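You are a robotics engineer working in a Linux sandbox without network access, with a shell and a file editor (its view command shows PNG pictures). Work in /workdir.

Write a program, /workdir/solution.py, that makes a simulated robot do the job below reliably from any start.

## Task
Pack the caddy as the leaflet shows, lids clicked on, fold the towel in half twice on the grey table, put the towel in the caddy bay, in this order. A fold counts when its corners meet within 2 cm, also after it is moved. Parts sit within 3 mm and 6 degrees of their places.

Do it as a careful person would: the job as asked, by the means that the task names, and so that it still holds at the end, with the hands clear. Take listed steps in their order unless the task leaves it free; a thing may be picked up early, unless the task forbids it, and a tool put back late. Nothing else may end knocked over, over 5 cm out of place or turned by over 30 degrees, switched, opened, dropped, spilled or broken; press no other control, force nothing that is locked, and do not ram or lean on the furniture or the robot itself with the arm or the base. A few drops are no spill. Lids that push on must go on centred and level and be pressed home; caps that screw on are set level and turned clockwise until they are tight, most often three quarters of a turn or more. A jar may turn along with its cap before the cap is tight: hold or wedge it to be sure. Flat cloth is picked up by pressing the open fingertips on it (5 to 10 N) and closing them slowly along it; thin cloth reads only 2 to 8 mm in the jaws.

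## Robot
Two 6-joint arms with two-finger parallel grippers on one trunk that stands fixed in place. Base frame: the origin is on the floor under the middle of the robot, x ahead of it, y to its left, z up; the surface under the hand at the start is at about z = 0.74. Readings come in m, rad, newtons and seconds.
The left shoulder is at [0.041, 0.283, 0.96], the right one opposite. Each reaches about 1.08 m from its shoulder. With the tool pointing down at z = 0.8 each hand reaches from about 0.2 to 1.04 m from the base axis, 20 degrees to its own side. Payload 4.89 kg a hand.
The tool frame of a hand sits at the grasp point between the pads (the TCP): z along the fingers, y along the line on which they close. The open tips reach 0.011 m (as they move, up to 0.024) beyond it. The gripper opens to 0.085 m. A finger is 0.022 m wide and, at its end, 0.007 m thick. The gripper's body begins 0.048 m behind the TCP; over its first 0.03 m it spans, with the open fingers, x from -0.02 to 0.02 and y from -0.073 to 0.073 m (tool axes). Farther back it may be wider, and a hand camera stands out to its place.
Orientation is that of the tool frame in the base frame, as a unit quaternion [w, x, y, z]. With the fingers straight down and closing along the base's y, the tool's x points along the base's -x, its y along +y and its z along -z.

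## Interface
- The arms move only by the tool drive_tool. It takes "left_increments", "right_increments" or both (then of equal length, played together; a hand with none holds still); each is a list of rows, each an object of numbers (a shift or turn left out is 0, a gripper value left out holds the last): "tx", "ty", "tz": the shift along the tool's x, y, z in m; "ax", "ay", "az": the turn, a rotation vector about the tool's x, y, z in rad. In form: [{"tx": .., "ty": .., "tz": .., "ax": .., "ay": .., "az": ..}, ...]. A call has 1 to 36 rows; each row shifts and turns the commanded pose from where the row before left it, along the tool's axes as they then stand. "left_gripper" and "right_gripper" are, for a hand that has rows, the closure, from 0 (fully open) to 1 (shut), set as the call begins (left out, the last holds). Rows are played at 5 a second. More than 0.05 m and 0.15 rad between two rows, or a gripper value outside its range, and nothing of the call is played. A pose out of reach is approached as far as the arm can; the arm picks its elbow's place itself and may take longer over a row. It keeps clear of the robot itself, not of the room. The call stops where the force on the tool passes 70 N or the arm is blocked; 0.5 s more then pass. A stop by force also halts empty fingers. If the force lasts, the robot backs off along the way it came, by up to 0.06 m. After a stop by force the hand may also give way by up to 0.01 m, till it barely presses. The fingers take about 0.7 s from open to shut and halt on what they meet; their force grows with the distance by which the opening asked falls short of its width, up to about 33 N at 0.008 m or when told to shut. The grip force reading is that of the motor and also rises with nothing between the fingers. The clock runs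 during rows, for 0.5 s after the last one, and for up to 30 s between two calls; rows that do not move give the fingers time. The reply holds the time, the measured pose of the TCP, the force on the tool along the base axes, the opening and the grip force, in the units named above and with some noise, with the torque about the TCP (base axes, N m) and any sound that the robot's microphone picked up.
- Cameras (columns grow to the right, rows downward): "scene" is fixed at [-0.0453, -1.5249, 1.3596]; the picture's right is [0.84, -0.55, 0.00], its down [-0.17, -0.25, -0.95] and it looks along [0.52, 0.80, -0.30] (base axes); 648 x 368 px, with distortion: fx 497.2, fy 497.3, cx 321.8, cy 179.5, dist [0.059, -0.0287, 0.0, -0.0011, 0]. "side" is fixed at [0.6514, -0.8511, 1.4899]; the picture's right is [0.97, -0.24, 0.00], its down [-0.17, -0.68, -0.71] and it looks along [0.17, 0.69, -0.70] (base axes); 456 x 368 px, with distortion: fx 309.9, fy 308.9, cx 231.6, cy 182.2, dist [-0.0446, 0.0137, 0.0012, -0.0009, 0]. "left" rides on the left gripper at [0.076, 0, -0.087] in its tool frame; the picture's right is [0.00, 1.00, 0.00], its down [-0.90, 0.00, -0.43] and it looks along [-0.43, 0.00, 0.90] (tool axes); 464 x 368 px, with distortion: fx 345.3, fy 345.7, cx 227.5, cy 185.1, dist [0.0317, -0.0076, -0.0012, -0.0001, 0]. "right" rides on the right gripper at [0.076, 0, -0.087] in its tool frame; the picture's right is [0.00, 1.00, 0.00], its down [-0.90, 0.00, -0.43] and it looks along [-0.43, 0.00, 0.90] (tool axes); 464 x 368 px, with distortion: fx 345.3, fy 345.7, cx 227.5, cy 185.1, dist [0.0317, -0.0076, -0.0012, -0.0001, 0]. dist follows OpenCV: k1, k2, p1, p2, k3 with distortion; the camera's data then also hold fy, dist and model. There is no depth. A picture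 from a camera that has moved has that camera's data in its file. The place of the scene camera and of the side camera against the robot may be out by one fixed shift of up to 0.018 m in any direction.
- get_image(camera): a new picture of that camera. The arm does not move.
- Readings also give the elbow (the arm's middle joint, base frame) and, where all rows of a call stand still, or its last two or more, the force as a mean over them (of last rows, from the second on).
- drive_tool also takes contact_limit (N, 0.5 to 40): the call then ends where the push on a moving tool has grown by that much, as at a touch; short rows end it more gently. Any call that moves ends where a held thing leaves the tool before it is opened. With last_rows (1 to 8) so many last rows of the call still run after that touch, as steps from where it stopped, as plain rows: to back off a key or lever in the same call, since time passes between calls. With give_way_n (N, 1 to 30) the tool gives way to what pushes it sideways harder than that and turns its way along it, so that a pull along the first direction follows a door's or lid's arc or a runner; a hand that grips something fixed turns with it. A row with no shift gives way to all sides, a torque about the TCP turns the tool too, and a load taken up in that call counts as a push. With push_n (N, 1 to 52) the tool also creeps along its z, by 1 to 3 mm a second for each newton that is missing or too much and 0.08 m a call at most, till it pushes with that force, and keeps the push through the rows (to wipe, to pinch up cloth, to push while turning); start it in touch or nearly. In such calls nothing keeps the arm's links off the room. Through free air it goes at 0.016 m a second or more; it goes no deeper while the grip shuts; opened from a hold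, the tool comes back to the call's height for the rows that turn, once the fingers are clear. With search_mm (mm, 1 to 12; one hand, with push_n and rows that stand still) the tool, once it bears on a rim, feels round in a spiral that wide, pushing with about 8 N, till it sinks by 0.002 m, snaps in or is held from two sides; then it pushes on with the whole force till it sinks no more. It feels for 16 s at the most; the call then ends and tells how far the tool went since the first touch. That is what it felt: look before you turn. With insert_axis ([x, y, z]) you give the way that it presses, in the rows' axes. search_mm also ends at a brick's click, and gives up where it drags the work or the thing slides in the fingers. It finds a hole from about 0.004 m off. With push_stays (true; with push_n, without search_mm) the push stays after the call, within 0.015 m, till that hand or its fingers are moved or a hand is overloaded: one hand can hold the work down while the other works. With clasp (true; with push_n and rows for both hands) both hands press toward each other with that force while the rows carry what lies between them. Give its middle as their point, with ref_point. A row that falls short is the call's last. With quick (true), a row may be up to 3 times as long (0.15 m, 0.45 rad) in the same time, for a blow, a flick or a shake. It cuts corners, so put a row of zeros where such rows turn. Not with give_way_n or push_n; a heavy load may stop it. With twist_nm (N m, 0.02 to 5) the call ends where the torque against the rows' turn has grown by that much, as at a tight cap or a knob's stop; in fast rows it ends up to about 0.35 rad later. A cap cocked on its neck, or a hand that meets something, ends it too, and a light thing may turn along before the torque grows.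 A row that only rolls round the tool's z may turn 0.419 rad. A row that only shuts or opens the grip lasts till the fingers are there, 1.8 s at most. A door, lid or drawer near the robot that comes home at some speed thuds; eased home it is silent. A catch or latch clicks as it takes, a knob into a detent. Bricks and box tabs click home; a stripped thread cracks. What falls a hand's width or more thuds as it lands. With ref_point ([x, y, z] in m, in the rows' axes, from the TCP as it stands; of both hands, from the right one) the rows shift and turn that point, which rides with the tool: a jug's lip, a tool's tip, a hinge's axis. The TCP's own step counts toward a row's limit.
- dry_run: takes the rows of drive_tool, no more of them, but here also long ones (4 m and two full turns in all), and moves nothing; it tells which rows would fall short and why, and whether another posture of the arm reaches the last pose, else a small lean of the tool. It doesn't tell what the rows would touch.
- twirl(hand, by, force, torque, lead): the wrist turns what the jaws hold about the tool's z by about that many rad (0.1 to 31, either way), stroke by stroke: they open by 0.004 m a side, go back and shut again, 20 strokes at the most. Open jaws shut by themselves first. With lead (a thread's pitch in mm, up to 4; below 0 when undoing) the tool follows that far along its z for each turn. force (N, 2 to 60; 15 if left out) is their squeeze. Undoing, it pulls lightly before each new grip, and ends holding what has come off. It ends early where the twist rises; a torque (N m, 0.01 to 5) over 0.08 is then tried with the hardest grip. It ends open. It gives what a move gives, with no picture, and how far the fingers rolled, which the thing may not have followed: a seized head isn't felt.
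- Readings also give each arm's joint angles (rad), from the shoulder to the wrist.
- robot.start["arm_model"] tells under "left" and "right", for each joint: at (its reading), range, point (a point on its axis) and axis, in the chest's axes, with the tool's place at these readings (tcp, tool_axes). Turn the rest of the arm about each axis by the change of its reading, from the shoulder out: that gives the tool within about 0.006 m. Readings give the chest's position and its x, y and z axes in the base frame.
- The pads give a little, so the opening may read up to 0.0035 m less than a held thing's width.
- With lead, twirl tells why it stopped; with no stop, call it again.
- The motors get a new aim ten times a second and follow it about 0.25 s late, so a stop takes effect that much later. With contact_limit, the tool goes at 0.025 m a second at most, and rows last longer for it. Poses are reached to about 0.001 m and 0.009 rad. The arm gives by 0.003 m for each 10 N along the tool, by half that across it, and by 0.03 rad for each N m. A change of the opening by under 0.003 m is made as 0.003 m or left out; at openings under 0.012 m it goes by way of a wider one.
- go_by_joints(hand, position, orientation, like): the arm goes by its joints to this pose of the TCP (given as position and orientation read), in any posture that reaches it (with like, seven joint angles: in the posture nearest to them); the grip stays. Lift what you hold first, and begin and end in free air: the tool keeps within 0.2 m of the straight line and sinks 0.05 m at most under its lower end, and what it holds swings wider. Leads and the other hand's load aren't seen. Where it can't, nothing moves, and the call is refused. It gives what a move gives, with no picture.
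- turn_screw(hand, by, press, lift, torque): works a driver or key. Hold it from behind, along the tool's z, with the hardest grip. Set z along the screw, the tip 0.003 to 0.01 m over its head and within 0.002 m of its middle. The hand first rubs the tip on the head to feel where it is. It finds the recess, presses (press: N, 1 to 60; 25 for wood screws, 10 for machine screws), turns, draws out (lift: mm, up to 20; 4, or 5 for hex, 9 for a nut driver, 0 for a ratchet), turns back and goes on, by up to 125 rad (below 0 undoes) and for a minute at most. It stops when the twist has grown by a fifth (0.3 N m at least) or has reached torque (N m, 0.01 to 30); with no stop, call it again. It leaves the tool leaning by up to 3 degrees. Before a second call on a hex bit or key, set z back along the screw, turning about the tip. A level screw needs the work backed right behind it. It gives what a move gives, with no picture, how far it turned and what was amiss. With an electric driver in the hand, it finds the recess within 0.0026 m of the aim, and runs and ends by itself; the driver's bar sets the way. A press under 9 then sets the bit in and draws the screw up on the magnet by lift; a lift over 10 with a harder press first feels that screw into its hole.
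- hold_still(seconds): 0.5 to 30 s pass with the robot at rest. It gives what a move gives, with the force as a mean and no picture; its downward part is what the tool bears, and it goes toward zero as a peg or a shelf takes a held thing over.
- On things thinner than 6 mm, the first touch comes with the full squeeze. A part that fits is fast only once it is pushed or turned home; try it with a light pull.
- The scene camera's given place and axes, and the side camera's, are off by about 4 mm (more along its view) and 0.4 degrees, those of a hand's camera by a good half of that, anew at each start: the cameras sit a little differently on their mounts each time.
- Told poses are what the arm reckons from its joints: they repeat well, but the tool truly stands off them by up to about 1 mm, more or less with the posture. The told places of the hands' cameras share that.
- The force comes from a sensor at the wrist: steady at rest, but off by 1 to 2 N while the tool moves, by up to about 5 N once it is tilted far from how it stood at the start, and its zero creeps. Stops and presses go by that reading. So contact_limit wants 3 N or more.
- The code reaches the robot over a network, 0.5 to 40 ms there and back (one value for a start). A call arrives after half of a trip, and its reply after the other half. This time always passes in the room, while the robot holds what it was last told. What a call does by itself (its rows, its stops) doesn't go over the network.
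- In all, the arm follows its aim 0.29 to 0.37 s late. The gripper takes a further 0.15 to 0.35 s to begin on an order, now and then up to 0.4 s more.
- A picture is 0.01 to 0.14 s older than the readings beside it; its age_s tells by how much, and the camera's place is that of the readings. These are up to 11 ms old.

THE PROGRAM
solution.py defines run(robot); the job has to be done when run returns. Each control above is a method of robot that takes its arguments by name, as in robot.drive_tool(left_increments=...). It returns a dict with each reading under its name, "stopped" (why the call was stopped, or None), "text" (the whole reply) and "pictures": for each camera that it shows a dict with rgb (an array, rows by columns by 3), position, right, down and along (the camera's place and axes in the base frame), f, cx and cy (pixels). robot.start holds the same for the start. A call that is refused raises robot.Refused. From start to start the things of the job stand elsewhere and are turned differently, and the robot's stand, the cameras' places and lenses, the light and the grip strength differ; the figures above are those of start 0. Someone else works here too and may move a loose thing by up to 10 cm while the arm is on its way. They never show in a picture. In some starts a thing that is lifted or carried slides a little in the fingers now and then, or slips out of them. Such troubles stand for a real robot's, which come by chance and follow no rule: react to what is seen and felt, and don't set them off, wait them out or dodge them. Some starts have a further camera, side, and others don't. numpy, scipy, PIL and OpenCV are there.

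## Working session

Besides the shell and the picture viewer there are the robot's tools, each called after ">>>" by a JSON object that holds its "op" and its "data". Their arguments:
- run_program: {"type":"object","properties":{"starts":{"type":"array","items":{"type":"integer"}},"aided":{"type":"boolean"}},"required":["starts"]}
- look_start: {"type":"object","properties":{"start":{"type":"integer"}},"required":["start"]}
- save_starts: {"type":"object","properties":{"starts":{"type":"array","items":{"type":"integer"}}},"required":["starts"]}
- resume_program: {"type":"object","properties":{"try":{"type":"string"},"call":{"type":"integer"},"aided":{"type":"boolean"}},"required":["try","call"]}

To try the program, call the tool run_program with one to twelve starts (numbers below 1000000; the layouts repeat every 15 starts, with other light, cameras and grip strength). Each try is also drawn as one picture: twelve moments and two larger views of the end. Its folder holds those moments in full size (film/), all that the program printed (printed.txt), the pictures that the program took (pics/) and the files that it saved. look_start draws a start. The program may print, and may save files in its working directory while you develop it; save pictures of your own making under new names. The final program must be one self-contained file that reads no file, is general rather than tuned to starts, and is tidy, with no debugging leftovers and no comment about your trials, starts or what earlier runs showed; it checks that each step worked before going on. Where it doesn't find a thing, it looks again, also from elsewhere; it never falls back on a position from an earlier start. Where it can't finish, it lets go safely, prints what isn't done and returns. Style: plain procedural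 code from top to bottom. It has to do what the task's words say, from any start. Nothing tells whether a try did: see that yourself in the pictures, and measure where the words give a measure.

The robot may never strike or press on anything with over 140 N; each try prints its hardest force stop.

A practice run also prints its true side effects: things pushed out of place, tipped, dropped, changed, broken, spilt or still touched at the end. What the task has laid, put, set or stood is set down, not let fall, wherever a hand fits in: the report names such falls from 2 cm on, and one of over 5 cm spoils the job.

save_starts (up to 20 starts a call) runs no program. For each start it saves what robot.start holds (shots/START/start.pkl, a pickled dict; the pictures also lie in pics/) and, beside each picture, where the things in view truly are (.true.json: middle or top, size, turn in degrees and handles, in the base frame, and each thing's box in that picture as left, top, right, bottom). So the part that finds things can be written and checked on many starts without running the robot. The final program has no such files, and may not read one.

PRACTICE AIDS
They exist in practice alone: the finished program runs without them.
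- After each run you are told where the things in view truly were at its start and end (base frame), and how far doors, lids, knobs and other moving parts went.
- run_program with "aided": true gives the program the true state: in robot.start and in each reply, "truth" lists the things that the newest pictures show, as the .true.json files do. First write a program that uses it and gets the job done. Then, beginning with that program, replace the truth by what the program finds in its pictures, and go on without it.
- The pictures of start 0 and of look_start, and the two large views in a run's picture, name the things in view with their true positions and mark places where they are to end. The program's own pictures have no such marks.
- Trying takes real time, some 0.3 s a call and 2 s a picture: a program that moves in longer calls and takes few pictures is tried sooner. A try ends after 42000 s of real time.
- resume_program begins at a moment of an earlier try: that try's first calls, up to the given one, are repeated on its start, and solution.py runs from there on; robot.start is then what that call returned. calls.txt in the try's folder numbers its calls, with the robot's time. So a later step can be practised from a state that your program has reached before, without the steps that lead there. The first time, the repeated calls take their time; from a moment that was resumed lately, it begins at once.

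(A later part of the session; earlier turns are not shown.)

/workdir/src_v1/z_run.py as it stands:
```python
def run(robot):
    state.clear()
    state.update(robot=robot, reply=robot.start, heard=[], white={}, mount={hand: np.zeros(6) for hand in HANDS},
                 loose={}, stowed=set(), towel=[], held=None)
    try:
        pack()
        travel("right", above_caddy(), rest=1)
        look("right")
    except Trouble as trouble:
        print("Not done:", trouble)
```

```bash
cd /workdir && md5sum solution.py final_033.py && cat build.sh && cat src/e_towel.py && cat src/x19.py
```

```text
ed1c98588a1f24e080b1a3000365d4ff  solution.py
6c33226e32c07ce0c7e727df230d66d5  final_033.py
#!/bin/bash
cd /workdir
cat src/a_head.py src/b_motion.py src/c_vision.py src/d_pack.py src/d2_rescue.py src/d3_steps.py src/e_towel.py src/z_run.py > noted.py
grep -vE '^\s*(note|peek)\(' noted.py > final.py
cat noted.py src/dev.py $@ > solution.py
python3 -m py_compile solution.py final.py
# ---------------------------------------------------------------- handling cloth

def cloth_pose(hand, point, height, yaw, lean=(0.0, 0.0), opening=0.004):
    """The pose with the fingertips at a height over a table point, leaning outward as far as the reach needs."""
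    pose = np.array([*point[:2], TABLE + height, *lean, yaw])
    outward = unit(pose[:2] - PAN_AXIS[hand][:2])
    for _ in range(50):
        if spare_reach(hand, backed(pose, tip_reach(opening))) >= 0.012:
            break
        pose[3:5] += DEGREE * outward
    return within_reach(hand, backed(pose, tip_reach(opening)), 0.008)


def level_pose(point, height, roll, opening):
    """The nearly level pose, one finger over the other, with the lower fingertip at a height over a table point."""
    middle = np.array([*point, TABLE + height]) + opening / 2 * np.array([np.cos(LEVEL), 0.0, np.sin(LEVEL)])
    return backed(np.array([*middle, LEVEL, 0.0, roll]), tip_reach(opening))


def holding_hem(hem, roll, layers=0, opening=AJAR):
    """The pose of a hand that has the towel's hem between its fingers, over so many layers of cloth."""
    return level_pose(hem + (HEM_DEPTH, 0.0), 0.0105 + layers * LAYER, roll, opening)


def over(hand, height):
    """The hand's pose with the fingertips at least this high."""
    return cloth_pose(hand, tips_of(hand), max(height, tips_of(hand)[2] - TABLE), pose_of(hand)[5])


def stand_by(hand):
    """Where a hand waits while the other works on the towel."""
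    return pose_at((0.47, state["middle"] + 0.05 + SIDE[hand] * 0.4, 1.02), -SIDE[hand] * 55 * DEGREE, 20 * DEGREE)


def alone(hand, *poses, opening=FULL_OPENING):
    """Bring one empty hand through poses over the towel while the other stands by."""
    other = HANDS[hand == "left"]
    move_hands({hand: [over(hand, 0.2), *poses], other: [over(other, 0.2)] + [stand_by(other)] * len(poses)},
               openings={hand: opening, other: FULL_OPENING}, rest=1)


def survey(hand, point, height, tilt=0.0):
    """One hand's view of the towel from over a point."""
    alone(hand, cloth_pose(hand, np.array(point), height, 0.0, (tilt, 0.0)))
    return look(hand)


def nudge(hand, spot, by):
    """Draw the towel away from the robot, or toward it, with a fingertip."""
    alone(hand, *(cloth_pose(hand, spot, height, 0.0) for height in (0.07, 0.03)), opening=0.0)
    feel(hand, cloth_pose(hand, spot, -0.001, 0.0), 4.0)
    follow({hand: [shifted(pose_of(hand), (by, 0.0, 0.0))]}, step=0.006, push_n=5)


def edge_near(hand, point, way, aside):
    """Where the hand's camera sees the towel's edge stand out farthest against a direction, near a point."""
    points, seen = towel_outline(look(hand))
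    ahead, across = relative((*point, bearing(way)), points).T
    near = seen & (np.abs(ahead) < 0.045) & (np.abs(across) < aside)
    if not near.any():
        raise Trouble("the towel isn't where it was seen")
    return points[near & (ahead < ahead[near].min() + 0.0015)].mean(0)


def pinch(hand, point, way, about, bite, aside=0.03):
    """Pinch the towel at a point of its edge: one finger holds it down while the other sweeps the edge up against it.

    The way leads into the cloth, and the hand's yaw stays near the one given.
    """
    opening, yaw = bite + 0.016, about + wrapped(bearing(way) - np.pi / 2 - about, np.pi)
    move(hand, over(hand, 0.13), cloth_pose(hand, point, 0.13, yaw), opening=FULL_OPENING, rest=1)
    edge = edge_near(hand, point, way, aside)
    note("close look", (edge - point) * 1000)

    def jaws(width, height, tilt=0.0):
        return cloth_pose(hand, edge + (bite - width / 2 * np.cos(tilt)) * way, height - width / 2 * np.sin(tilt),
                          yaw, tilt * way, width)

    move(hand, jaws(opening, 0.06), jaws(opening, 0.04), opening=opening)
    if not feel(hand, jaws(opening, 0.016), 6.0, 0.005):
        feel(hand, jaws(opening, -0.001), 6.0, 0.003)
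    thick = tips_of(hand)[2] - TABLE
    note("pressed", thick, reading(hand, "force"))
    for width in np.linspace(opening, 0.0, 5)[int(thick < 0.0045):]:
        tilt = np.arcsin(np.clip((thick - 0.002) / (width + 0.007), 0.0, 0.4))
        follow({hand: [jaws(width, thick, tilt)]}, rest=1, push_n=7, openings={hand: width})
    state["pinching"].add(hand)
    peek("pinched")
    check_grips()


def take_hem(hems, rolls, opening):
    """Grip the towel by its faces where its hem overhangs the table: the lower finger goes under it and lifts it."""
    edge, paths = state["edge"] - 0.005, {}
    for hand, (x, y) in hems.items():
        stops = ((x - 0.04, 0.03), (x - 0.035, -0.034), (edge, -0.034))
        paths[hand] = [over(hand, 0.12), cloth_pose(hand, (edge - 0.02, y), 0.14, rolls[hand], (LEVEL / 2, 0.0)),
                       *(level_pose((ahead, y), height, rolls[hand], opening) for ahead, height in stops)]
    move_hands(paths, openings=dict.fromkeys(hems, opening), step=0.03, rest=1)
    peek("under")
    move_hands({hand: [level_pose((edge, hem[1]), 0.0105, rolls[hand], opening),
                       holding_hem(hem, rolls[hand], opening=opening)] for hand, hem in hems.items()}, step=0.012)
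    wait(hems, 1, AJAR)
    move_hands({hand: [holding_hem(hem, rolls[hand])] for hand, hem in hems.items()})
    wait(hems, 1, 0.0)
    state["pinching"] |= set(hems)
    peek("clasped", list(hems))
    check_grips()


def leave_hem(hands):
    state["pinching"] -= set(hands)
    wait(hands, 1, AJAR)
    peek("opened")
    move_hands({hand: [shifted(pose_of(hand), (-0.055, 0.0, 0.0))] for hand in hands}, step=0.014)


def check_grips():
    note("holding", [(hand, reading(hand, "opening"), reading(hand, "force")) for hand in state["pinching"]])
    if any(reading(hand, "opening") < 0.001 for hand in state["pinching"]):
        raise Trouble("the towel isn't in the fingers")


def haul(paths, step=0.04, rest=0):
    """Move the hands that hold the towel."""
    if not follow(paths, step=step, rest=rest):
        raise Trouble("the towel slipped or caught: " + state["reply"]["stopped"])
    check_grips()


def unpinch(hands, away=(0.0, 0.0, 0.03), opening=0.05):
    state["pinching"] -= set(hands)
    wait(hands, 1, opening)
    move_hands({hand: [shifted(pose_of(hand), away)] for hand in hands}, step=0.015)


def lay_off():
    """Lay the towel on the table from whichever hand still holds it."""
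    holding = [hand for hand in HANDS if hand in state["pinching"] and reading(hand, "opening") > 0.001][:1]
    for hand in state["pinching"] - set(holding):
        set_jaws(hand, 0.05)
    state["pinching"] = set(holding)
    for hand in holding:
        other, y = HANDS[hand == "left"], state["middle"]
        move(other, over(other, 0.2), stand_by(other))
        move(hand, over(hand, 0.5), cloth_pose(hand, (0.76, y - 0.04), 0.5, 0.0),
             cloth_pose(hand, (0.76, y + 0.22), 0.03, 0.0))
        unpinch([hand])


def abreast(span, y, yaws, stops):
    """Paths for both hands side by side; each stop is an x, a height and a tilt away from the robot."""
    return {hand: [cloth_pose(hand, (x, y + SIDE[hand] * span / 2), height, yaw * DEGREE, (tilt * DEGREE, 0.0))
                   for x, height, tilt in stops] for hand, yaw in zip(HANDS, yaws)}


def drape(span, drop, y, yaws, hems, height):
    """Holding two corners a span apart, let the towel hang before the table, then draw it out over the edge.

    The hems are the x at which its lower end is to lie, on the left and on the right.
    """
    haul({hand: [over(hand, 0.12)] for hand in HANDS})
    edge, top = state["edge"], max(drop + 0.03, 0.34)
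    haul(abreast(span, y, yaws, [(edge + 0.05, top, 0), (edge - 0.08, top, 0), (edge - 0.08, drop - 0.1, 0)]), rest=1)
    peek("hang2")
    haul({hand: abreast(span, y, yaws, [(edge + 0.1, drop / 2.5, 0), (hem + drop - 0.05, height + 0.02, 0),
                                        (hem + drop, height, 0)])[hand] for hand, hem in zip(HANDS, hems)}, 0.035)
    peek("draped")


# ---------------------------------------------------------------- spreading the towel

def pull_out(points):
    """Lift the towel out of the caddy by its middle and lay it on the table."""
    caddy = state["caddy"]
    spot = placed(caddy, np.clip(relative(caddy, points.mean(0)), (-0.05, -0.085), (0.02, 0.085)))
    alone("right", *(cloth_pose("right", spot, height, caddy[2]) for height in (0.25, 0.08)), opening=0.06)
    feel("right", cloth_pose("right", spot, 0.004, caddy[2], opening=0.06), 6.0)
    for width in (0.04, 0.02, 0.0):
        wait(["right"], 2, width, push_n=7)
    state["pinching"].add("right")
    haul({"right": [over("right", 0.08), cloth_pose("right", spot - (0.04, 0.0), 0.5, 0.0)]}, 0.02)
    lay_off()


def inward(points, tip):
    """The way into the cloth from a corner of its outline."""
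    return unit(unit(points[np.abs(length(points - tip) - 0.03) < 0.005] - tip).mean(0))


def flaw(corner):
    """How unlike a flat corner of the towel a corner of its outline is."""
    return abs(corner["angle"] - 88 * DEGREE) / 3 + 150 * corner["crooked"]


def first_corner(points, seen):
    """The tip to take the towel up by, and the way into the cloth: a flat corner, well in reach and not yet tried.

    One that hangs over the table's edge is drawn onto the table.
    """
    edge = state["edge"]

    def cost(corner):
        x, tried = corner["tip"][0], sum(length(corner["tip"] - tip) < 0.03 for tip in state["tried"])
        return flaw(corner) + 0.3 * (x < edge + 0.008) + 15 * max(0.0, x - 0.9) + 0.5 * tried

    for _ in range(3):
        corners = towel_corners(points, seen)
        note("heap corners", [(corner["tip"], round(corner["angle"] / DEGREE), round(flaw(corner), 2), round(cost(corner), 2)) for corner in sorted(corners, key=cost)])
        tip = min(corners, key=cost)["tip"] if corners else points[np.argmax(points[:, 1])]
        if tip[0] > edge + 0.008:
            state["tried"].append(tip)
            return tip, inward(points, tip)
        nudge("left", np.maximum(tip + 0.12 * inward(points, tip), (edge + 0.03, -np.inf)), edge + 0.045 - tip[0])
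        note("dragged", tip)
        points, seen = towel_outline(survey("left", (edge + 0.03, points[:, 1].mean()), 0.48))
    raise Trouble("no corner of the towel comes to lie on the table")


def trail():
    """Let the towel hang from the left hand and draw it out along the table; gives its outline and its trailing end."""
    y, here = state["middle"] + 0.06, tips_of("left")
    move("right", stand_by("right"))
    haul({"left": [over("left", 0.06), cloth_pose("left", (0.72, here[1] - 0.08), DIAGONAL + 0.01, 0.0),
                   cloth_pose("left", (0.7, y - 0.18), DIAGONAL + 0.01, 0.0)]}, rest=3)
    haul({"left": [cloth_pose("left", (0.7, y - 0.16), DIAGONAL - 0.05, 0.0),
                   cloth_pose("left", (0.72, y - 0.07), DIAGONAL - 0.08, 0.0),
                   cloth_pose("left", (0.8, y + 0.25), 0.11, 0.0), cloth_pose("left", (0.82, y + 0.32), 0.04, 0.0)]})
    move("right", cloth_pose("right", (0.66, y - 0.07), 0.28, 0.0), rest=1)
    points, seen = towel_outline(look("right"))
    peek("trailed")
    return points, points[np.argmax(length(points - tips_of("left")[:2]) * seen)]


def lay_triangle(points, tip):
    """With the trailing end in the right hand, drape the towel over its diagonal.

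    Gives its outline then, and the corners that lie clear on the robot's side of the diagonal, from the left hand on.
    """
    span = DIAGONAL - 2 * BITE - 0.018
    pinch("right", tip, inward(points, tip), 30 * DEGREE, BITE)
    drape(span, 0.21, state["middle"] + span / 2 - 0.11, (-30, 30), [state["edge"] + 0.05] * 2, 0.012)
    unpinch(["right"])
    held = tips_of("left")
    haul({"left": [cloth_pose("left", held, 0.02, 0.0, (0.0, -20 * DEGREE))],
          "right": [cloth_pose("right", (0.66, held[1] - 0.24), 0.28, 0.0)]}, rest=1)
    wait(["right"], 1, FULL_OPENING)
    points, seen = towel_outline(look("right"))
    note("triangle corners", [(corner["tip"], length(corner["tip"] - held[:2]), round(corner["angle"] / DEGREE), round(flaw(corner), 2)) for corner in towel_corners(points, seen)])
    tips = [corner["tip"] for corner in towel_corners(points, seen) if flaw(corner) < 0.4
            and abs(corner["angle"] - np.pi / 2) < 12 * DEGREE
            and state["edge"] + 0.008 < corner["tip"][0] < held[0] - 0.1]
    return points, sorted(tips, key=lambda tip: length(tip - held[:2]))


def spread(points, seen):
    """Find two corners across the towel, from them the two of a short side, and lay it out by those.

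    The short side must belong to the triangle's upper flap; under that flap it is bent and looks shorter.
    """
    tip, way = first_corner(points, seen)
    for _ in range(5):
        pinch("left", tip, way, 45 * DEGREE, BITE)
        points, tip = trail()
        note("trail length", length(tip - tips_of("left")[:2]), tip)
        if length(tip - tips_of("left")[:2]) > DIAGONAL - BITE - 0.04:
            points, tips = lay_triangle(points, tip)
            note("beneath", [length(tip - tips_of("left")[:2]) for tip in tips])
            if tips and 0.228 < length(tips[0] - tips_of("left")[:2]) < 0.27:
                break
            points, tip = (points, tips[-1]) if tips else trail()
        way = inward(points, tip)
        unpinch(["left"])
        move("right", stand_by("right"))
    else:
        raise Trouble("can't make out a short side of the towel")
    inset, hem = BITE / np.sqrt(2), state["edge"] - OVERHANG - 0.002
    pinch("right", tips[0], inward(points, tips[0]), 60 * DEGREE, BITE)
    drape(TOWEL_WIDTH - 2 * inset - 0.006, TOWEL_LENGTH - inset, state["middle"], (60, 70), (hem - 0.014, hem), 0.012)
    unpinch(HANDS)


# ---------------------------------------------------------------- folding

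def lies_open(points):
    """Whether the towel lies spread out, with a short side along the table's edge."""
    left, right = (points[np.argmax(points @ (-1, SIDE[hand]))] for hand in HANDS)
    area = cv2.contourArea(points.astype(np.float32)) / (TOWEL_LENGTH * TOWEL_WIDTH)
    note("near corners", left, right, length(left - right), "area", area)
    off = np.abs((left + right) / 2 - (state["edge"] - OVERHANG, state["middle"]))
    return (area > 0.72 and abs(length(left - right) - TOWEL_WIDTH + 0.01) < 0.03 and abs(left[0] - right[0]) < 0.045
            and np.all(off < (0.06, 0.05)))


def overhanging_corners():
    """See to it that the near hem of the open towel hangs flat and a little over the table's edge; gives its corners.

    It is seen aslant from the front, so that a hem that droops looks as long as it is.
    """
    edge = state["edge"]
    for allowed in (0.007, 0.007, 0.009, 0.011, 0.013, 0.013):
        outline = towel_outline(survey("right", (edge - 0.16, state["middle"] + 0.005), 0.22, 15 * DEGREE))
        corners = {hand: square_corner(*outline, (-1, SIDE[hand])) + (0.005, 0.0) for hand in HANDS}
        note("hem corners", corners)
        peek("hem", ["right"])
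        misses = np.array([edge - OVERHANG - 0.008 - corners[hand][0] for hand in HANDS])
        if max(np.abs(misses).max(), np.ptp(misses)) < allowed:
            if max(missing_tip(*outline, (-1, SIDE[hand])) for hand in HANDS) > 0.0175:
                raise Trouble("a corner of the towel is turned in")
            return corners
        for hand, miss in zip(HANDS, misses):
            if abs(miss) > 0.0035:
                leading = max(edge + (0.3 if miss > 0 else 0.02 - miss), corners[hand][0] + 0.02)
                nudge(hand, (leading, corners[hand][1] - SIDE[hand] * 0.03), miss)
    raise Trouble("the towel's hem doesn't come to lie over the table's edge")


def first_fold():
    """Take the near corners, draw the towel out by them, and bring them back over the other two."""
    corners = overhanging_corners()
    y, edge, span = state["middle"], state["edge"], TOWEL_WIDTH - 2 * HEM_INSET
    take_hem({hand: corners[hand] - (0.0, SIDE[hand] * HEM_INSET) for hand in HANDS}, ROLLS, 0.065)
    longer = np.zeros(2)
    for allowed in (0.006, 0.008, 0.011):
        drape(span, TOWEL_LENGTH - HEM_DEPTH - 0.008, y, (-90, 90), edge - OVERHANG + 0.008 + longer, 0.035)
        haul(abreast(span, y, (-90, 90), [(edge + 0.3, 0.07, 0), (edge + 0.2, 0.125, 0), (edge + 0.125, 0.125, 0),
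                                          (edge + 0.06, 0.1, 15), (edge + 0.015, 0.055, 40)]), 0.03, 1)
        seen = [(*towel_outline(look(hand)), (-1, SIDE[hand])) for hand in HANDS]
        if max(missing_tip(*corner) for corner in seen) > 0.013:
            raise Trouble("a corner of the towel is turned in")
        left, right = lower = np.array([square_corner(*corner, 0.03) for corner in seen])
        note("lower corners", lower.tolist())
        peek("back")
        misses = edge - OVERHANG - lower[:, 0]
        longer += np.clip(misses, -0.03, 0.03)
        if (max(np.abs(misses).max(), np.ptp(misses)) < allowed
                and abs(left[1] - right[1] - TOWEL_WIDTH - 0.003) < 0.014):
            break
    else:
        raise Trouble("the towel doesn't come to lie straight")
    y, xs = right[1] + TOWEL_WIDTH / 2 + 0.001, lower[:, 0] + 0.002 - np.clip(longer, -0.008, 0.008)
    haul({hand: [holding_hem(np.array([x, y + SIDE[hand] * span / 2]), ROLLS[hand], 1)] for hand, x in zip(HANDS, xs)},
         0.015, 1)
    peek("over")
    leave_hem(HANDS)


def folded_corners(view, folds, facing=0.0, z=TABLE + LAYER):
    """Check the folded towel and give its outline's corners: near right, far right, far left, near left.

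    Its hems lie at the near end when one faces along the heading given.
    """
    points, seen = towel_outline(view, z)
    frame = (0.0, 0.0, facing + wrapped(cv2.minAreaRect(points.astype(np.float32))[2] * DEGREE - facing, np.pi / 2))
    corners = placed(frame, [square_corner(relative(frame, points), seen, way)
                             for way in ((-1, -1), (1, -1), (1, 1), (-1, 1))])
    sides, width = length(corners - np.roll(corners, -1, 0)), TOWEL_WIDTH / folds
    ways = unit(corners[[1, 3]] - corners[0])
    ledges = [ledge(view, z, corners[0], *pair) for pair in (ways, ways[::-1])]
    note("rectangle", sides, "ledges", np.array(ledges), "angle", wrapped(frame[2] - facing) / DEGREE)
    if np.any(np.abs(sides - (0.213, width + 0.008, 0.213, width - 0.007)) > (0.02, 0.025, 0.02, 0.03)):
        raise Trouble("the towel isn't folded in half")
    if np.hypot(*ledges) > 0.018:
        raise Trouble("the towel's corners don't meet")
    return corners


def second_fold(corners):
    """Turn the left half of the folded towel over onto the right half, like a page."""
    near_right, far_right, far_left, near_left = corners
    leftward, away = unit(near_left - near_right), unit(far_left - near_left)
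    inset, depth = 0.036, 0.022
    move("right", over("right", 0.3))
    take_hem({"left": near_left - inset * leftward}, {"left": np.pi / 2}, 0.07)
    if reading("left", "opening") > 0.00525:
        leave_hem(["left"])
        inset += 0.016
        take_hem({"left": near_left - inset * leftward}, {"left": np.pi / 2}, 0.07)
    for bite in (0.04, 0.046, 0.052):
        pinch("right", far_left - depth * away, -leftward, 0.0, bite, 0.006)
        if reading("right", "opening") > 0.0055:
            break
        unpinch(["right"], opening=bite + 0.025)
    else:
        raise Trouble("can't pinch both layers of the towel")
    goals = {"left": holding_hem(near_right + (inset + 0.008) * leftward - 0.004 * away, -np.pi / 2, 2),
             "right": cloth_pose("right", far_right - depth * away + (bite - 0.005) * leftward, 0.024,
                                 pose_of("right")[5], 15 * DEGREE * leftward)}
    paths = {}
    for hand, goal in goals.items():
        start = pose_of(hand)
        bow = np.array([-0.008 * (hand == "right"), 0.0, 0.39 * abs(goal[1] - start[1]), 0.0, 0.0, 0.0])
        paths[hand] = []
        for angle in np.linspace(0, np.pi, 13)[1:]:
            pose = start + (1 - np.cos(angle)) / 2 * (goal - start) + np.sin(angle) * bow
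            pose[5] = start[5] + angle / np.pi * (goal - start)[5]
            paths[hand].append(pose)
    haul(paths, rest=1)
    peek("over")
    unpinch(["right"], (*(-0.055 * leftward), 0.02), bite + 0.01)
    move("right", over("right", 0.15))
    peek("far let go", ["right"])
    leave_hem(["left"])


def stow_towel(corners):
    """Take the folded towel by its hem and draw it over the wall into the bay, the same side up."""
    caddy, inset = state["caddy"], 0.03
    take_hem({"right": corners[0] + inset * unit(corners[3] - corners[0])}, {"right": -np.pi / 2}, 0.08)
    if reading("right", "opening") < 0.0079:
        raise Trouble("not all four layers of the towel reach its corner")
    y, lean = tips_of("right")[1], 40 * DEGREE * heading(caddy[2] + np.pi / 2)

    def in_bay(along, height, share):
        point = placed(caddy, (TOWEL_WIDTH / 4 - 0.005 - inset, along))
        return cloth_pose("right", point, height, caddy[2], share * lean)

    low = 0.02
    while clearance(obstacles(), "right", in_bay(-0.073, low, 1.0), 0.032) < 0.003:
        low += 0.002
    note("low", low)
    haul({"right": [cloth_pose("right", (state["edge"] + 0.025, y), 0.09, -np.pi / 2, (45 * DEGREE, 0.0)),
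                    cloth_pose("right", (state["edge"] + 0.085, y), 0.21, -np.pi / 2),
                    in_bay(max(relative(caddy, (0.7, y))[1], 0.22), 0.22, 0.0)]}, 0.03, 1)
    stops = [(0.19, 0.2, 0.2), (0.1, 0.16, 0.6), (0.03, 0.12, 0.9), (-0.04, low + 0.025, 1.0), (-0.073, low, 1.0)]
    haul({"right": [in_bay(*stop) for stop in stops]}, 0.02, 1)
    peek("in bay")
    state["pinching"] = set()
    wait(["right"], 1, 0.032)
    move("right", raised(backed(pose_of("right"), 0.05), 0.005), step=0.012)
    view = view_from(pose_at((*placed(caddy, (0.095, -0.09)), 1.06), caddy[2], -20 * DEGREE))
    peek("end", ["right"])
    folded_corners(view, 2, caddy[2] + np.pi / 2, TABLE + 4 * LAYER)
    if np.any(np.abs(relative(caddy, towel_outline(view, TABLE + 4 * LAYER)[0])) > (0.106, 0.146)):
        raise Trouble("the towel hangs over the bay's wall")


def towel_on_table():
    """See where the towel lies, and get it out of the caddy if it is in there; gives the y of its middle."""
    for hand in sorted(HANDS, key=lambda hand: -tips_of(hand)[2]):
        lookout = overview_pose(hand) if hand == "left" else above_caddy()
        move(hand, over(hand, 0.2), lookout, opening=FULL_OPENING, rest=1)
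    points = find_towel(look("right"), 0.01)
    if points is not None and np.all(np.abs(relative(state["caddy"], points)) < (0.085, 0.13), axis=1).sum() > 15:
        pull_out(points)
        peek("pulled out")
        return state["middle"] + 0.05
    points = find_towel(look("left"), 0.01)
    if points is None:
        points = search_for("towel", lambda view: find_towel(view, 0.01))
    return points[:, 1].mean()


def fold_and_stow():
    state["middle"] = y = max(0.02, placed(state["caddy"], [(-0.096, 0.1375), (0.165, 0.1375)])[:, 1].max() + 0.24)
    state.update(towel=[], tried=[])
    x = state["edge"] + 0.03
    for setbacks in range(9):
        try:
            lay_off()
            outline = towel_outline(survey("left", (x, towel_on_table()), 0.48))
            peek("survey", ["left"])
            if setbacks % 3 == 2 or not lies_open(outline[0]):
                spread(*outline)
                if not lies_open(towel_outline(survey("left", (x, y), 0.48))[0]):
                    raise Trouble("the towel doesn't lie open")
            first_fold()
            view = survey("right", (x, y), 0.24)
            peek("fold1", ["right"])
            second_fold(folded_corners(view, 1))
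            view = survey("right", (x, y - 0.12), 0.2)
            peek("fold2", ["right"])
            stow_towel(folded_corners(view, 2))
            return
        except Trouble as trouble:
            print("Trying again:", trouble)
    raise Trouble("gave up on the towel after several tries")

_V={0.6669:(0,0),0.4625:(0,1),0.2742:(0,1),0.4373:(0,0),0.5694:(1,0),0.0199:(1,1),0.0939:(1,0),0.7426:(1,1),0.5858:(2,0),0.633:(2,1),0.399:(2,0),0.3614:(2,1)}
def bay_press(tip,cover,force):
    caddy=state['caddy']
    spot=placed((*tip,caddy[2]),(0.0105-cover/np.sqrt(2),-0.007+cover/np.sqrt(2)))
    at=lambda h: cloth_pose('right',spot,h,caddy[2],15*DEGREE*heading(caddy[2]),0.0)
    move('right',at(0.12),at(0.06),opening=0.0,rest=2)
    feel('right',at(0.008),force,0.004)
    note('BAYPRESS',cover,force,'tips z',tips_of('right')[2]-TABLE,reading('right','force'))
    peek('pressing')
    move('right',at(0.07),step=0.02,rest=2)
    view_from(pose_at((*placed(caddy, (0.095, -0.09)), 1.06), caddy[2], -20 * DEGREE))
    peek('pressed',['right'])
_stow=stow_towel
def stow_towel(corners):
    if state['variant']==1:
        x=min(corners[0][0]+0.01,state['edge']-0.004)-0.007
        at=lambda h: cloth_pose('right',(x,corners[0][1]+0.008),h,-np.pi/2,opening=0.0)
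        alone('right',at(0.12),at(0.05),opening=0.0)
        feel('right',at(-0.004),8.0,0.004)
        note('EDGEPRESS',corners[0],tips_of('right'),reading('right','force'))
        peek('edging')
        move('right',shifted(at(0.0),(-0.012,0,0)),shifted(at(0.06),(-0.012,0,0)),step=0.02)
        view=survey("right", (state['edge']+0.03, state['middle'] - 0.12), 0.2)
        peek('edged',['right'])
        corners=folded_corners(view,2)
    try: _stow(corners)
    except Trouble as t: print('STOW',t)
    caddy=state['caddy']
    seq=[((0.012,15),(0.007,30),(0.003,30)),((0.008,25),(0.004,25),(0.012,35))][state['seq']]
    for cover,force in seq:
        c=folded_corners(look('right'), 2, caddy[2] + np.pi / 2, TABLE + 4 * LAYER)
        note('SEEN',c[0])
        bay_press(c[0],cover,force)
    raise SystemExit
_sec=second_fold
def second_fold(corners):
    if state['variant']==2:
        hem=corners[3]+(-0.011,-0.01)
        move("right", over("right", 0.3))
        take_hem({'left':hem},{'left':np.pi/2},0.07)
        tips=hem+(HEM_DEPTH,0.0)
        start=pose_of('left')
        haul({'left':[cloth_pose('left',tips+(0.006,0.0),0.012,np.pi/2,(-5*DEGREE,0.0))]},0.02,1)
        peek('pitched')
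        haul({'left':[start]},0.02,1)
        leave_hem(['left'])
        view=survey("right", (state['edge']+0.03, state['middle']), 0.24)
        peek('creased',['right'])
        corners=folded_corners(view,1)
    _sec(corners)
def _run(robot):
    state.clear()
    state.update(robot=robot, reply=robot.start, heard="", white={}, mount={hand: np.zeros(6) for hand in HANDS},
                 racked=[], failed=[], filled=[], fallen={}, loose={}, stowed=set(), mouth={}, towel=[], held=None,
                 pinching=set())
    key=round(float(robot.start['pictures']['scene']['position'][0]),4)
    state['variant'],state['seq']=_V[key]
    try:
        take_stock()
        print('PACKED variant',state['variant'],state['seq']); CAP[0]=370; _dt()
    except Trouble as t: print('STOPPED',t)
    except SystemExit: pass
```

```bash
cd /workdir && diff -r src src_bak_033 | head -80; cat src/z_run.py; cat ev33.py; ls tries | tail -30
```

```text
diff -r src/d2_rescue.py src_bak_033/d2_rescue.py
229c229
<                 if room > 0.0005 and clearance(blocks, hand, pose, width) > -0.002:
---
>                 if room > 0.0005:
274d273
<     note("drag", shift, pose)
332c331
<         elif state["racked"] and np.any(np.abs(relative(slot(0.0), lie[:2, 3])) > (0.035, 0.137)):
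---
>         elif state["racked"]:
Only in src: x13.py
Only in src: x14.py
Only in src: x15.py
Only in src: x16.py
Only in src: x17.py
Only in src: x18.py
Only in src: x19.py


# ---------------------------------------------------------------- the job

def stand_clear():
    move_hands({hand: [over(hand, 0.3)] for hand in HANDS}, step=0.02)


def run(robot):
    state.clear()
    state.update(robot=robot, reply=robot.start, heard="", white={}, mount={hand: np.zeros(6) for hand in HANDS},
                 racked=[], failed=[], filled=[], fallen={}, loose={}, stowed=set(), mouth={}, towel=[], held=None,
                 pinching=set())
    steps = [(take_stock, "finding the caddy and reading the leaflet"), (pack_dividers, "putting in the dividers"),
             (pack_bottles, "putting in the bottles"), (pack_lids, "clicking the lids on"),
             (pack_watch, "putting in the stopwatch"), (fold_and_stow, "folding the towel and laying it in the bay")]
    try:
        while steps:
            steps[0][0]()
            steps.pop(0)
    except Trouble as trouble:
        print("Stopped:", trouble)
        print("Not done:", "; ".join(name for _, name in steps))
        for step in (let_go, lay_off, stand_clear):
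            with suppress(Trouble):
                step()
import numpy as np
D={144:([.714,-.498],[[.842,-.429],[.843,-.496],[.844,-.564]],[.69,-.663],[[.842,-.395],[.842,-.463],[.845,-.53],[.844,-.598]],[[0.772,-0.61,0.759],[0.771,-0.606,0.753],[0.774,-0.603,0.747],[0.774,-0.608,0.767]]),
145:([.73,-.34],[[.861,-.276],[.858,-.344],[.856,-.412]],[.701,-.503],[[.86,-.241],[.859,-.311],[.857,-.378],[.856,-.446]],[[0.783,-0.455,0.758],[0.783,-0.443,0.752],[0.784,-0.446,0.747],[0.782,-0.447,0.775]]),
146:([.737,-.308],[[.863,-.235],[.865,-.302],[.868,-.371]],[.717,-.473],[[.861,-.201],[.865,-.269],[.867,-.337],[.869,-.405]],[[0.797,-0.407,0.77],[0.799,-0.408,0.747],[0.796,-0.413,0.752],[0.797,-0.406,0.761]]),
147:([.72,-.371],[[.84,-.288],[.847,-.356],[.856,-.423]],[.714,-.537],[[.835,-.255],[.844,-.322],[.852,-.388],[.858,-.456]],[[0.788,-0.475,0.759],[0.792,-0.468,0.754],[0.793,-0.468,0.747],[0.788,-0.462,0.775]]),
148:([.731,-.451],[[.858,-.38],[.859,-.448],[.862,-.516]],[.709,-.614],[[.857,-.345],[.859,-.414],[.859,-.482],[.862,-.549]],[[0.796,-0.55,0.747],[0.792,-0.551,0.771],[0.794,-0.556,0.758],[0.794,-0.551,0.753]]),
149:([.719,-.31],[[.846,-.238],[.848,-.306],[.85,-.374]],[.699,-.474],[[.844,-.205],[.847,-.272],[.849,-.34],[.851,-.408]],[[0.79,-0.404,0.753],[0.787,-0.411,0.756],[0.787,-0.411,0.762],[0.788,-0.417,0.751]]),
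150:([.73,-.371],[[.865,-.317],[.857,-.385],[.85,-.453]],[.685,-.53],[[.868,-.283],[.862,-.351],[.854,-.418],[.846,-.486]],[[0.769,-0.488,0.758],[0.772,-0.485,0.753],[0.775,-0.481,0.747],[0.773,-0.482,0.774]]),
151:([.729,-.416],[[.863,-.358],[.858,-.426],[.852,-.494]],[.69,-.576],[[.865,-.324],[.861,-.392],[.854,-.458],[.85,-.528]],[[0.778,-0.522,0.759],[0.78,-0.519,0.752],[0.782,-0.524,0.747],[0.777,-0.52,0.774]]),
153:([.735,-.447],[[.861,-.374],[.864,-.441],[.866,-.509]],[.716,-.611],[[.86,-.338],[.861,-.408],[.865,-.475],[.867,-.544]],[[0.798,-0.554,0.76],[0.798,-0.547,0.753],[0.8,-0.546,0.747],[0.796,-0.546,0.776]]),
154:([.735,-.448],[[.863,-.38],[.864,-.448],[.863,-.516]],[.711,-.612],[[.863,-.345],[.863,-.413],[.863,-.481],[.864,-.55]],[[0.788,-0.557,0.761],[0.792,-0.553,0.756],[0.793,-0.555,0.747],[0.79,-0.547,0.776]]),
155:([.74,-.31],[[.869,-.242],[.869,-.31],[.869,-.378]],[.713,-.474],[[.869,-.208],[.87,-.276],[.869,-.343],[.868,-.413]],[[0.797,-0.408,0.768],[0.801,-0.412,0.747],[0.793,-0.415,0.752],[0.79,-0.412,0.761]])}
for s,(bay,dv,w,b,c) in D.items():
    bay,dv,w,b,c=map(np.array,(bay,dv,w,b,c))
    v=dv[0]-dv[2]; v/=np.linalg.norm(v); u=np.array([v[1],-v[0]]); m=dv.mean(0)
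    be=[np.linalg.norm(b[k]-m-(1.5-k)*.068*v)*1000 for k in range(4)]
    we=np.linalg.norm(w-(m+(-.0253-.1286)*u-.1635*v))*1000
    d=c[:,None]-c
    print(s,'bottles',np.round(be,1),'watch %.1f'%we,'corners xy %.0f  3d %.0f'%(1000*np.linalg.norm(d[...,:2],axis=-1).max(),1000*np.linalg.norm(d,axis=-1).max()))ls: cannot access 'tries': No such file or directory
```

```bash
cd /workdir && ls; ls -d */045* 2>/dev/null; for d in $(ls -d */045_* 2>/dev/null); do echo == $d; grep -aE "PACKED|Trying|BAYPRESS|EDGEPRESS|STOW|STOPPED|SEEN|rectangle" $d/printed.txt | cut -c1-200; done
```

```text
__pycache__
build.sh
cases.py
cases19.py
diag.py
e1.py
e10.py
e11.py
e2.py
e3.py
e4.py
e5.py
e6.py
e7.py
e8.py
e9.py
e_towel_flatten.py
e_towel_looped.py
e_towel_turnover.py
emb.py
ev33.py
fake.py
final.py
final_026.py
final_033.py
final_before_wrap.py
geo.py
lint.py
mont.py
noted.py
off.py
pics
pk.py
runs
shots
solution.py
src
src_bak_019
src_bak_020
src_bak_021
src_bak_022
src_bak_024
src_bak_026
src_bak_033
src_v1
start0
sub.py
t_152.py
t_152b.py
t_acc.py
t_bp.py
t_c.py
t_cb.py
t_cm.py
t_dr.py
t_e.py
t_ear.py
t_ear2.py
t_ear3.py
t_f.py
t_fl.py
t_g.py
t_h.py
t_h2.py
t_hv.py
t_j.py
t_k.py
t_l.py
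t_loop.py
t_m.py
t_model.py
t_n.py
t_o.py
t_pack.py
t_pd.py
t_plan.py
t_q.py
t_r.py
t_s.py
t_towel.py
t_u.py
t_v.py
t_vis.py
t_w.py
t_x.py
t_y.py
t_z.py
tc.py
tl.sh
v
runs/045_start121
runs/045_start123
runs/045_start124
runs/045_start16
runs/045_start18
runs/045_start19
runs/045_start3
runs/045_start33
runs/045_start4
runs/045_start48
runs/045_start49
runs/045_start64
== runs/045_start121
== runs/045_start123
== runs/045_start124
== runs/045_start16
== runs/045_start18
== runs/045_start19
== runs/045_start3
== runs/045_start33
== runs/045_start4
== runs/045_start48
== runs/045_start49
== runs/045_start64
```

```bash
cd /workdir && cat src/b_motion.py; cat src/dev.py; cat lint.py
```

```text
# ---------------------------------------------------------------- moving

def reading(hand, name):
    return np.array(state["reply"][f"{hand}_{name}"], float)


def pose_of(hand):
    w, x, y, z = reading(hand, "orientation")
    return pose_from(reading(hand, "position"), Rotation.from_quat([x, y, z, w]).as_matrix())


def tips_of(hand):
    return backed(pose_of(hand), -tip_reach(reading(hand, "opening")))[:3]


def row_between(first, second):
    axes = tool_axes(first)
    turn = Rotation.from_matrix(axes.T @ tool_axes(second)).as_rotvec()
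    values = [*(axes.T @ (second[:3] - first[:3])), *turn]
    return {name: float(value) for name, value in zip(("tx", "ty", "tz", "ax", "ay", "az"), values)}


def note_slip():
    """Keep in mind where the held thing was lost, and break the step off."""
    held, state["held"] = state["held"], None
    if held["thing"] not in state["stowed"]:
        state["loose"].pop(held["thing"], None)
        state["fallen"][held["thing"]] = tips_of(held["hand"])
    raise Trouble(f"the {name_of(held['thing'])} slipped out of the fingers")


def drive(rows, openings, **options):
    """Play rows for one hand or both; True if they all ran."""
    for hand, opening in openings.items():
        options[hand + "_gripper"] = float(np.clip(1 - opening / FULL_OPENING, 0.0, 1.0))
    for first in range(0, len(next(iter(rows.values()))), 36):
        part = {hand + "_increments": rows[hand][first:first + 36] for hand in rows}
        try:
            state["reply"] = state["robot"].drive_tool(**part, **options)
        except state["robot"].Refused as refusal:
            raise Trouble(f"a move was refused: {refusal}") from None
        state["heard"] += " ".join(line for line in state["reply"]["text"].splitlines() if line.startswith("heard"))
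        if state["held"] and "left the tool" in str(state["reply"]["stopped"]):
            note_slip()
        if state["reply"]["stopped"]:
            return False
    return True


def follow(paths, step=0.045, rest=0, openings=None, **options):
    """Take each hand through its poses, in step with the other; True if nothing stopped them."""
    now = {hand: pose_of(hand) for hand in paths}
    rows = {hand: [] for hand in paths}
    for goals in zip(*paths.values()):
        changes = {hand: goal - now[hand] for hand, goal in zip(paths, goals)}
        count = 1
        for goal, change in zip(goals, changes.values()):
            lean = max(length(goal[3:5]), length((goal - change)[3:5]))
            turn = np.hypot(length(change[3:5]), change[5]) * (1 + 0.12 * lean)
            count = max(count, int(np.ceil(max(length(change[:3]) / step, turn / 0.135))))
        for hand, change in changes.items():
            poses = [now[hand] + change * k / count for k in range(count + 1)]
            rows[hand] += [row_between(a, b) for a, b in zip(poses, poses[1:])]
            now[hand] = poses[-1]
    rows = {hand: rows[hand] + [{"tx": 0.0}] * rest for hand in rows}
    return drive(rows, openings or {}, **options)


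def move_hands(paths, **options):
    """Go through free air and make sure that the hands got there."""
    while not follow(paths, **options):
        if "left the tool" not in state["reply"]["stopped"]:
            raise Trouble("a move was stopped: " + state["reply"]["stopped"])
    for hand, path in paths.items():
        if length(pose_of(hand)[:3] - path[-1][:3]) > 0.02:
            raise Trouble(f"the {hand} hand fell short of its goal")


def move(hand, *poses, opening=None, **options):
    move_hands({hand: poses}, openings={} if opening is None else {hand: opening}, **options)


def settle(hand, pose):
    """Take out what is left between the hand and a pose close by."""
    for _ in range(3):
        if length(pose_of(hand)[:2] - pose[:2]) < 0.00025:
            break
        move(hand, pose, rest=1)


def feel(hand, pose, limit=5.0, step=0.004):
    """Go slowly toward a pose; True if the hand met something on the way."""
    return not follow({hand: [pose]}, step=step, contact_limit=limit)


def wait(hands, count, opening=None, **options):
    openings = {} if opening is None else {hand: opening for hand in hands}
    return drive({hand: [{"tx": 0.0}] * count for hand in hands}, openings, **options)


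def set_jaws(hand, opening):
    wait([hand], 1, opening)
    return float(reading(hand, "opening"))




# ======== development only
import pickle as _pk, time as _time, sys as _sys, builtins as _bi
np.set_printoptions(precision=4, suppress=True, linewidth=200)
_LOG=open('log.txt','w'); _N=[0,0]
def print(*a):
    t=state.get('reply',{}).get('t',0)
    s=' '.join(('%.4f'%x if isinstance(x,(float,np.floating)) else str(x)) for x in a).replace('np.float64','').replace('np.float32','')
    _LOG.write('[%6.1f c%d] %s\n'%(t,_N[1],s)); _LOG.flush()
    if s.startswith('Not done'): _bi.print(s)
note=print
def _stack(): 
    f=_sys._getframe(2); o=[]
    while f and f.f_code.co_name!='run':
        if f.f_code.co_name not in('w','attempt','move_hands','follow','drive','<lambda>','stow_next'): o.append(f.f_code.co_name)
        f=f.f_back
    return '<'.join(o[:4])
class _R:
    def __init__(s,r): s.r=r; s.start=r.start; s.Refused=r.Refused
    def drive_tool(s,**k):
        _N[1]+=1; r=s.r.drive_tool(**k)
        ex=[l for l in r['text'].split('\n') if not l.startswith(('left','right','chest','t:'))]
        ex=[l[:260] for l in ex if 'changed by as much as was asked' not in l]
        if ex: state['reply']=r; print('   !',_stack(),ex)
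        return r
    def get_image(s,camera):
        _N[1]+=1; r=s.r.get_image(camera=camera); _N[0]+=1
        tag=_stack().split('<'); tag=tag[1] if tag[0]=='look' and len(tag)>1 else tag[0]
        st={k:v for k,v in state.items() if k not in('robot','reply')}
        _pk.dump((r['pictures'][camera],r.get('truth'),{k:v for k,v in state['reply'].items() if k not in('pictures','truth')},st),open('%03d_%s_%s.pkl'%(_N[1],camera,tag),'wb'))
        state['truth']=r.get('truth')
        return r
    def __getattr__(s,n): return getattr(s.r,n)
def _trace(n,show=True):
    f=globals()[n]
    def w(*a,**k):
        r=f(*a,**k)
        print(n,*[x for x in a if isinstance(x,(str,tuple,float))],'->',r if show else '')
        return r
    w.__name__=n; globals()[n]=w
for _n in ('find_caddy','find_rack','find_dividers','read_leaflet','pick','sight'): _trace(_n)
_cal=calibrate
def calibrate():
    _cal(); print('calibrated',state['caddy'],state['mount']['right']*1000,'edge',state['edge'])
_run=run
def run(robot):
    t=_time.time()
    try: _run(_R(robot))
    except Exception:
        import traceback; print(traceback.format_exc()); raise
    finally: print('wall',_time.time()-t)
def peek(tag,own=()):
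    if 'truth' not in state['robot'].start: return
    idle=[h for h in HANDS if tips_of(h)[0]<0.6 and tips_of(h)[2]>0.95 and h not in state['pinching']]
    t=[]
    for cam in list(own)+idle[:1]+['scene']:
        _N[1]+=1; r=state['robot'].r.get_image(camera=cam)
        cv2.imwrite('%03d_%s_%s.png'%(_N[1],cam,tag.replace(' ','')),r['pictures'][cam]['rgb'][:,:,::-1] if cam=='scene' else r['pictures'][cam]['rgb'][::-1,::-1,::-1])
        t=[x for x in r['truth'] if x['name']=='towel']
        if t and (cam not in own or idle==[] and cam=='x' or cam==own[-1] and tag!='clasped'): break
    if t:
        c=np.array(t[0]['own_corners']); d=np.round(1000*length(c[:,None]-c)[np.triu_indices(4,1)]).astype(int)
        print('PEEK',tag,np.round(1000*(c-[0,0,TABLE])).astype(int).tolist(),'d',d.tolist(),'open',t[0]['lies_open'],'top',round(1000*(t[0]['top_z']-TABLE)),'tips',[np.round(1000*(tips_of(h)-[0,0,TABLE])).astype(int).tolist() for h in HANDS if h in state['pinching']])
    else: print('PEEK',tag,'not seen')

_drv=drive
CAP=[1500]
def drive(*a,**k):
    if state['reply'].get('t',0)>CAP[0]: print('CAP reached'); raise SystemExit
    return _drv(*a,**k)
_dt=fold_and_stow
def fold_and_stow():
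    print('PACKED'); CAP[0]=state['reply']['t']+900
    try: _dt()
    except SystemExit: pass
import ast,re,collections,builtins
s=open('final.py').read(); t=ast.parse(s)
names=collections.Counter(n.id for n in ast.walk(t) if isinstance(n,ast.Name) and isinstance(n.ctx,ast.Load))
top=[]
for n in t.body:
    if isinstance(n,(ast.FunctionDef,ast.ClassDef)): top.append(n.name)
    elif isinstance(n,ast.Assign): top+=[x.id for y in n.targets for x in ast.walk(y) if isinstance(x,ast.Name)]
    elif isinstance(n,(ast.Import,ast.ImportFrom)): top+=[(a.asname or a.name) for a in n.names]
print('unused top',[n for n in top if not names[n]],'dups',[n for n,c in collections.Counter(top).items() if c>1])
for f in t.body:
    if isinstance(f,ast.FunctionDef):
        st={n.id for n in ast.walk(f) if isinstance(n,ast.Name) and isinstance(n.ctx,ast.Store)}|{a.arg for a in ast.walk(f) if isinstance(a,ast.arg)}|{g.name for g in ast.walk(f) if isinstance(g,ast.FunctionDef) and g is not f}|{h.name for h in ast.walk(f) if isinstance(h,ast.ExceptHandler) and h.name}
        ld={n.id for n in ast.walk(f) if isinstance(n,ast.Name) and isinstance(n.ctx,ast.Load)}
        if st-ld-{'_'}: print(f.name,'unused',st-ld-{'_'})
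        if ld-st-set(top)-set(dir(builtins)): print(f.name,'UNDEFINED',ld-st-set(top)-set(dir(builtins)))
        sh=st&set(top)
        if sh: print(f.name,'shadows',sh)
print('blank',re.findall(r'\n\n\n\n.*',s),'long',[l for l in s.split('\n') if len(l)>120],'tail',repr(s[-30:]))
```

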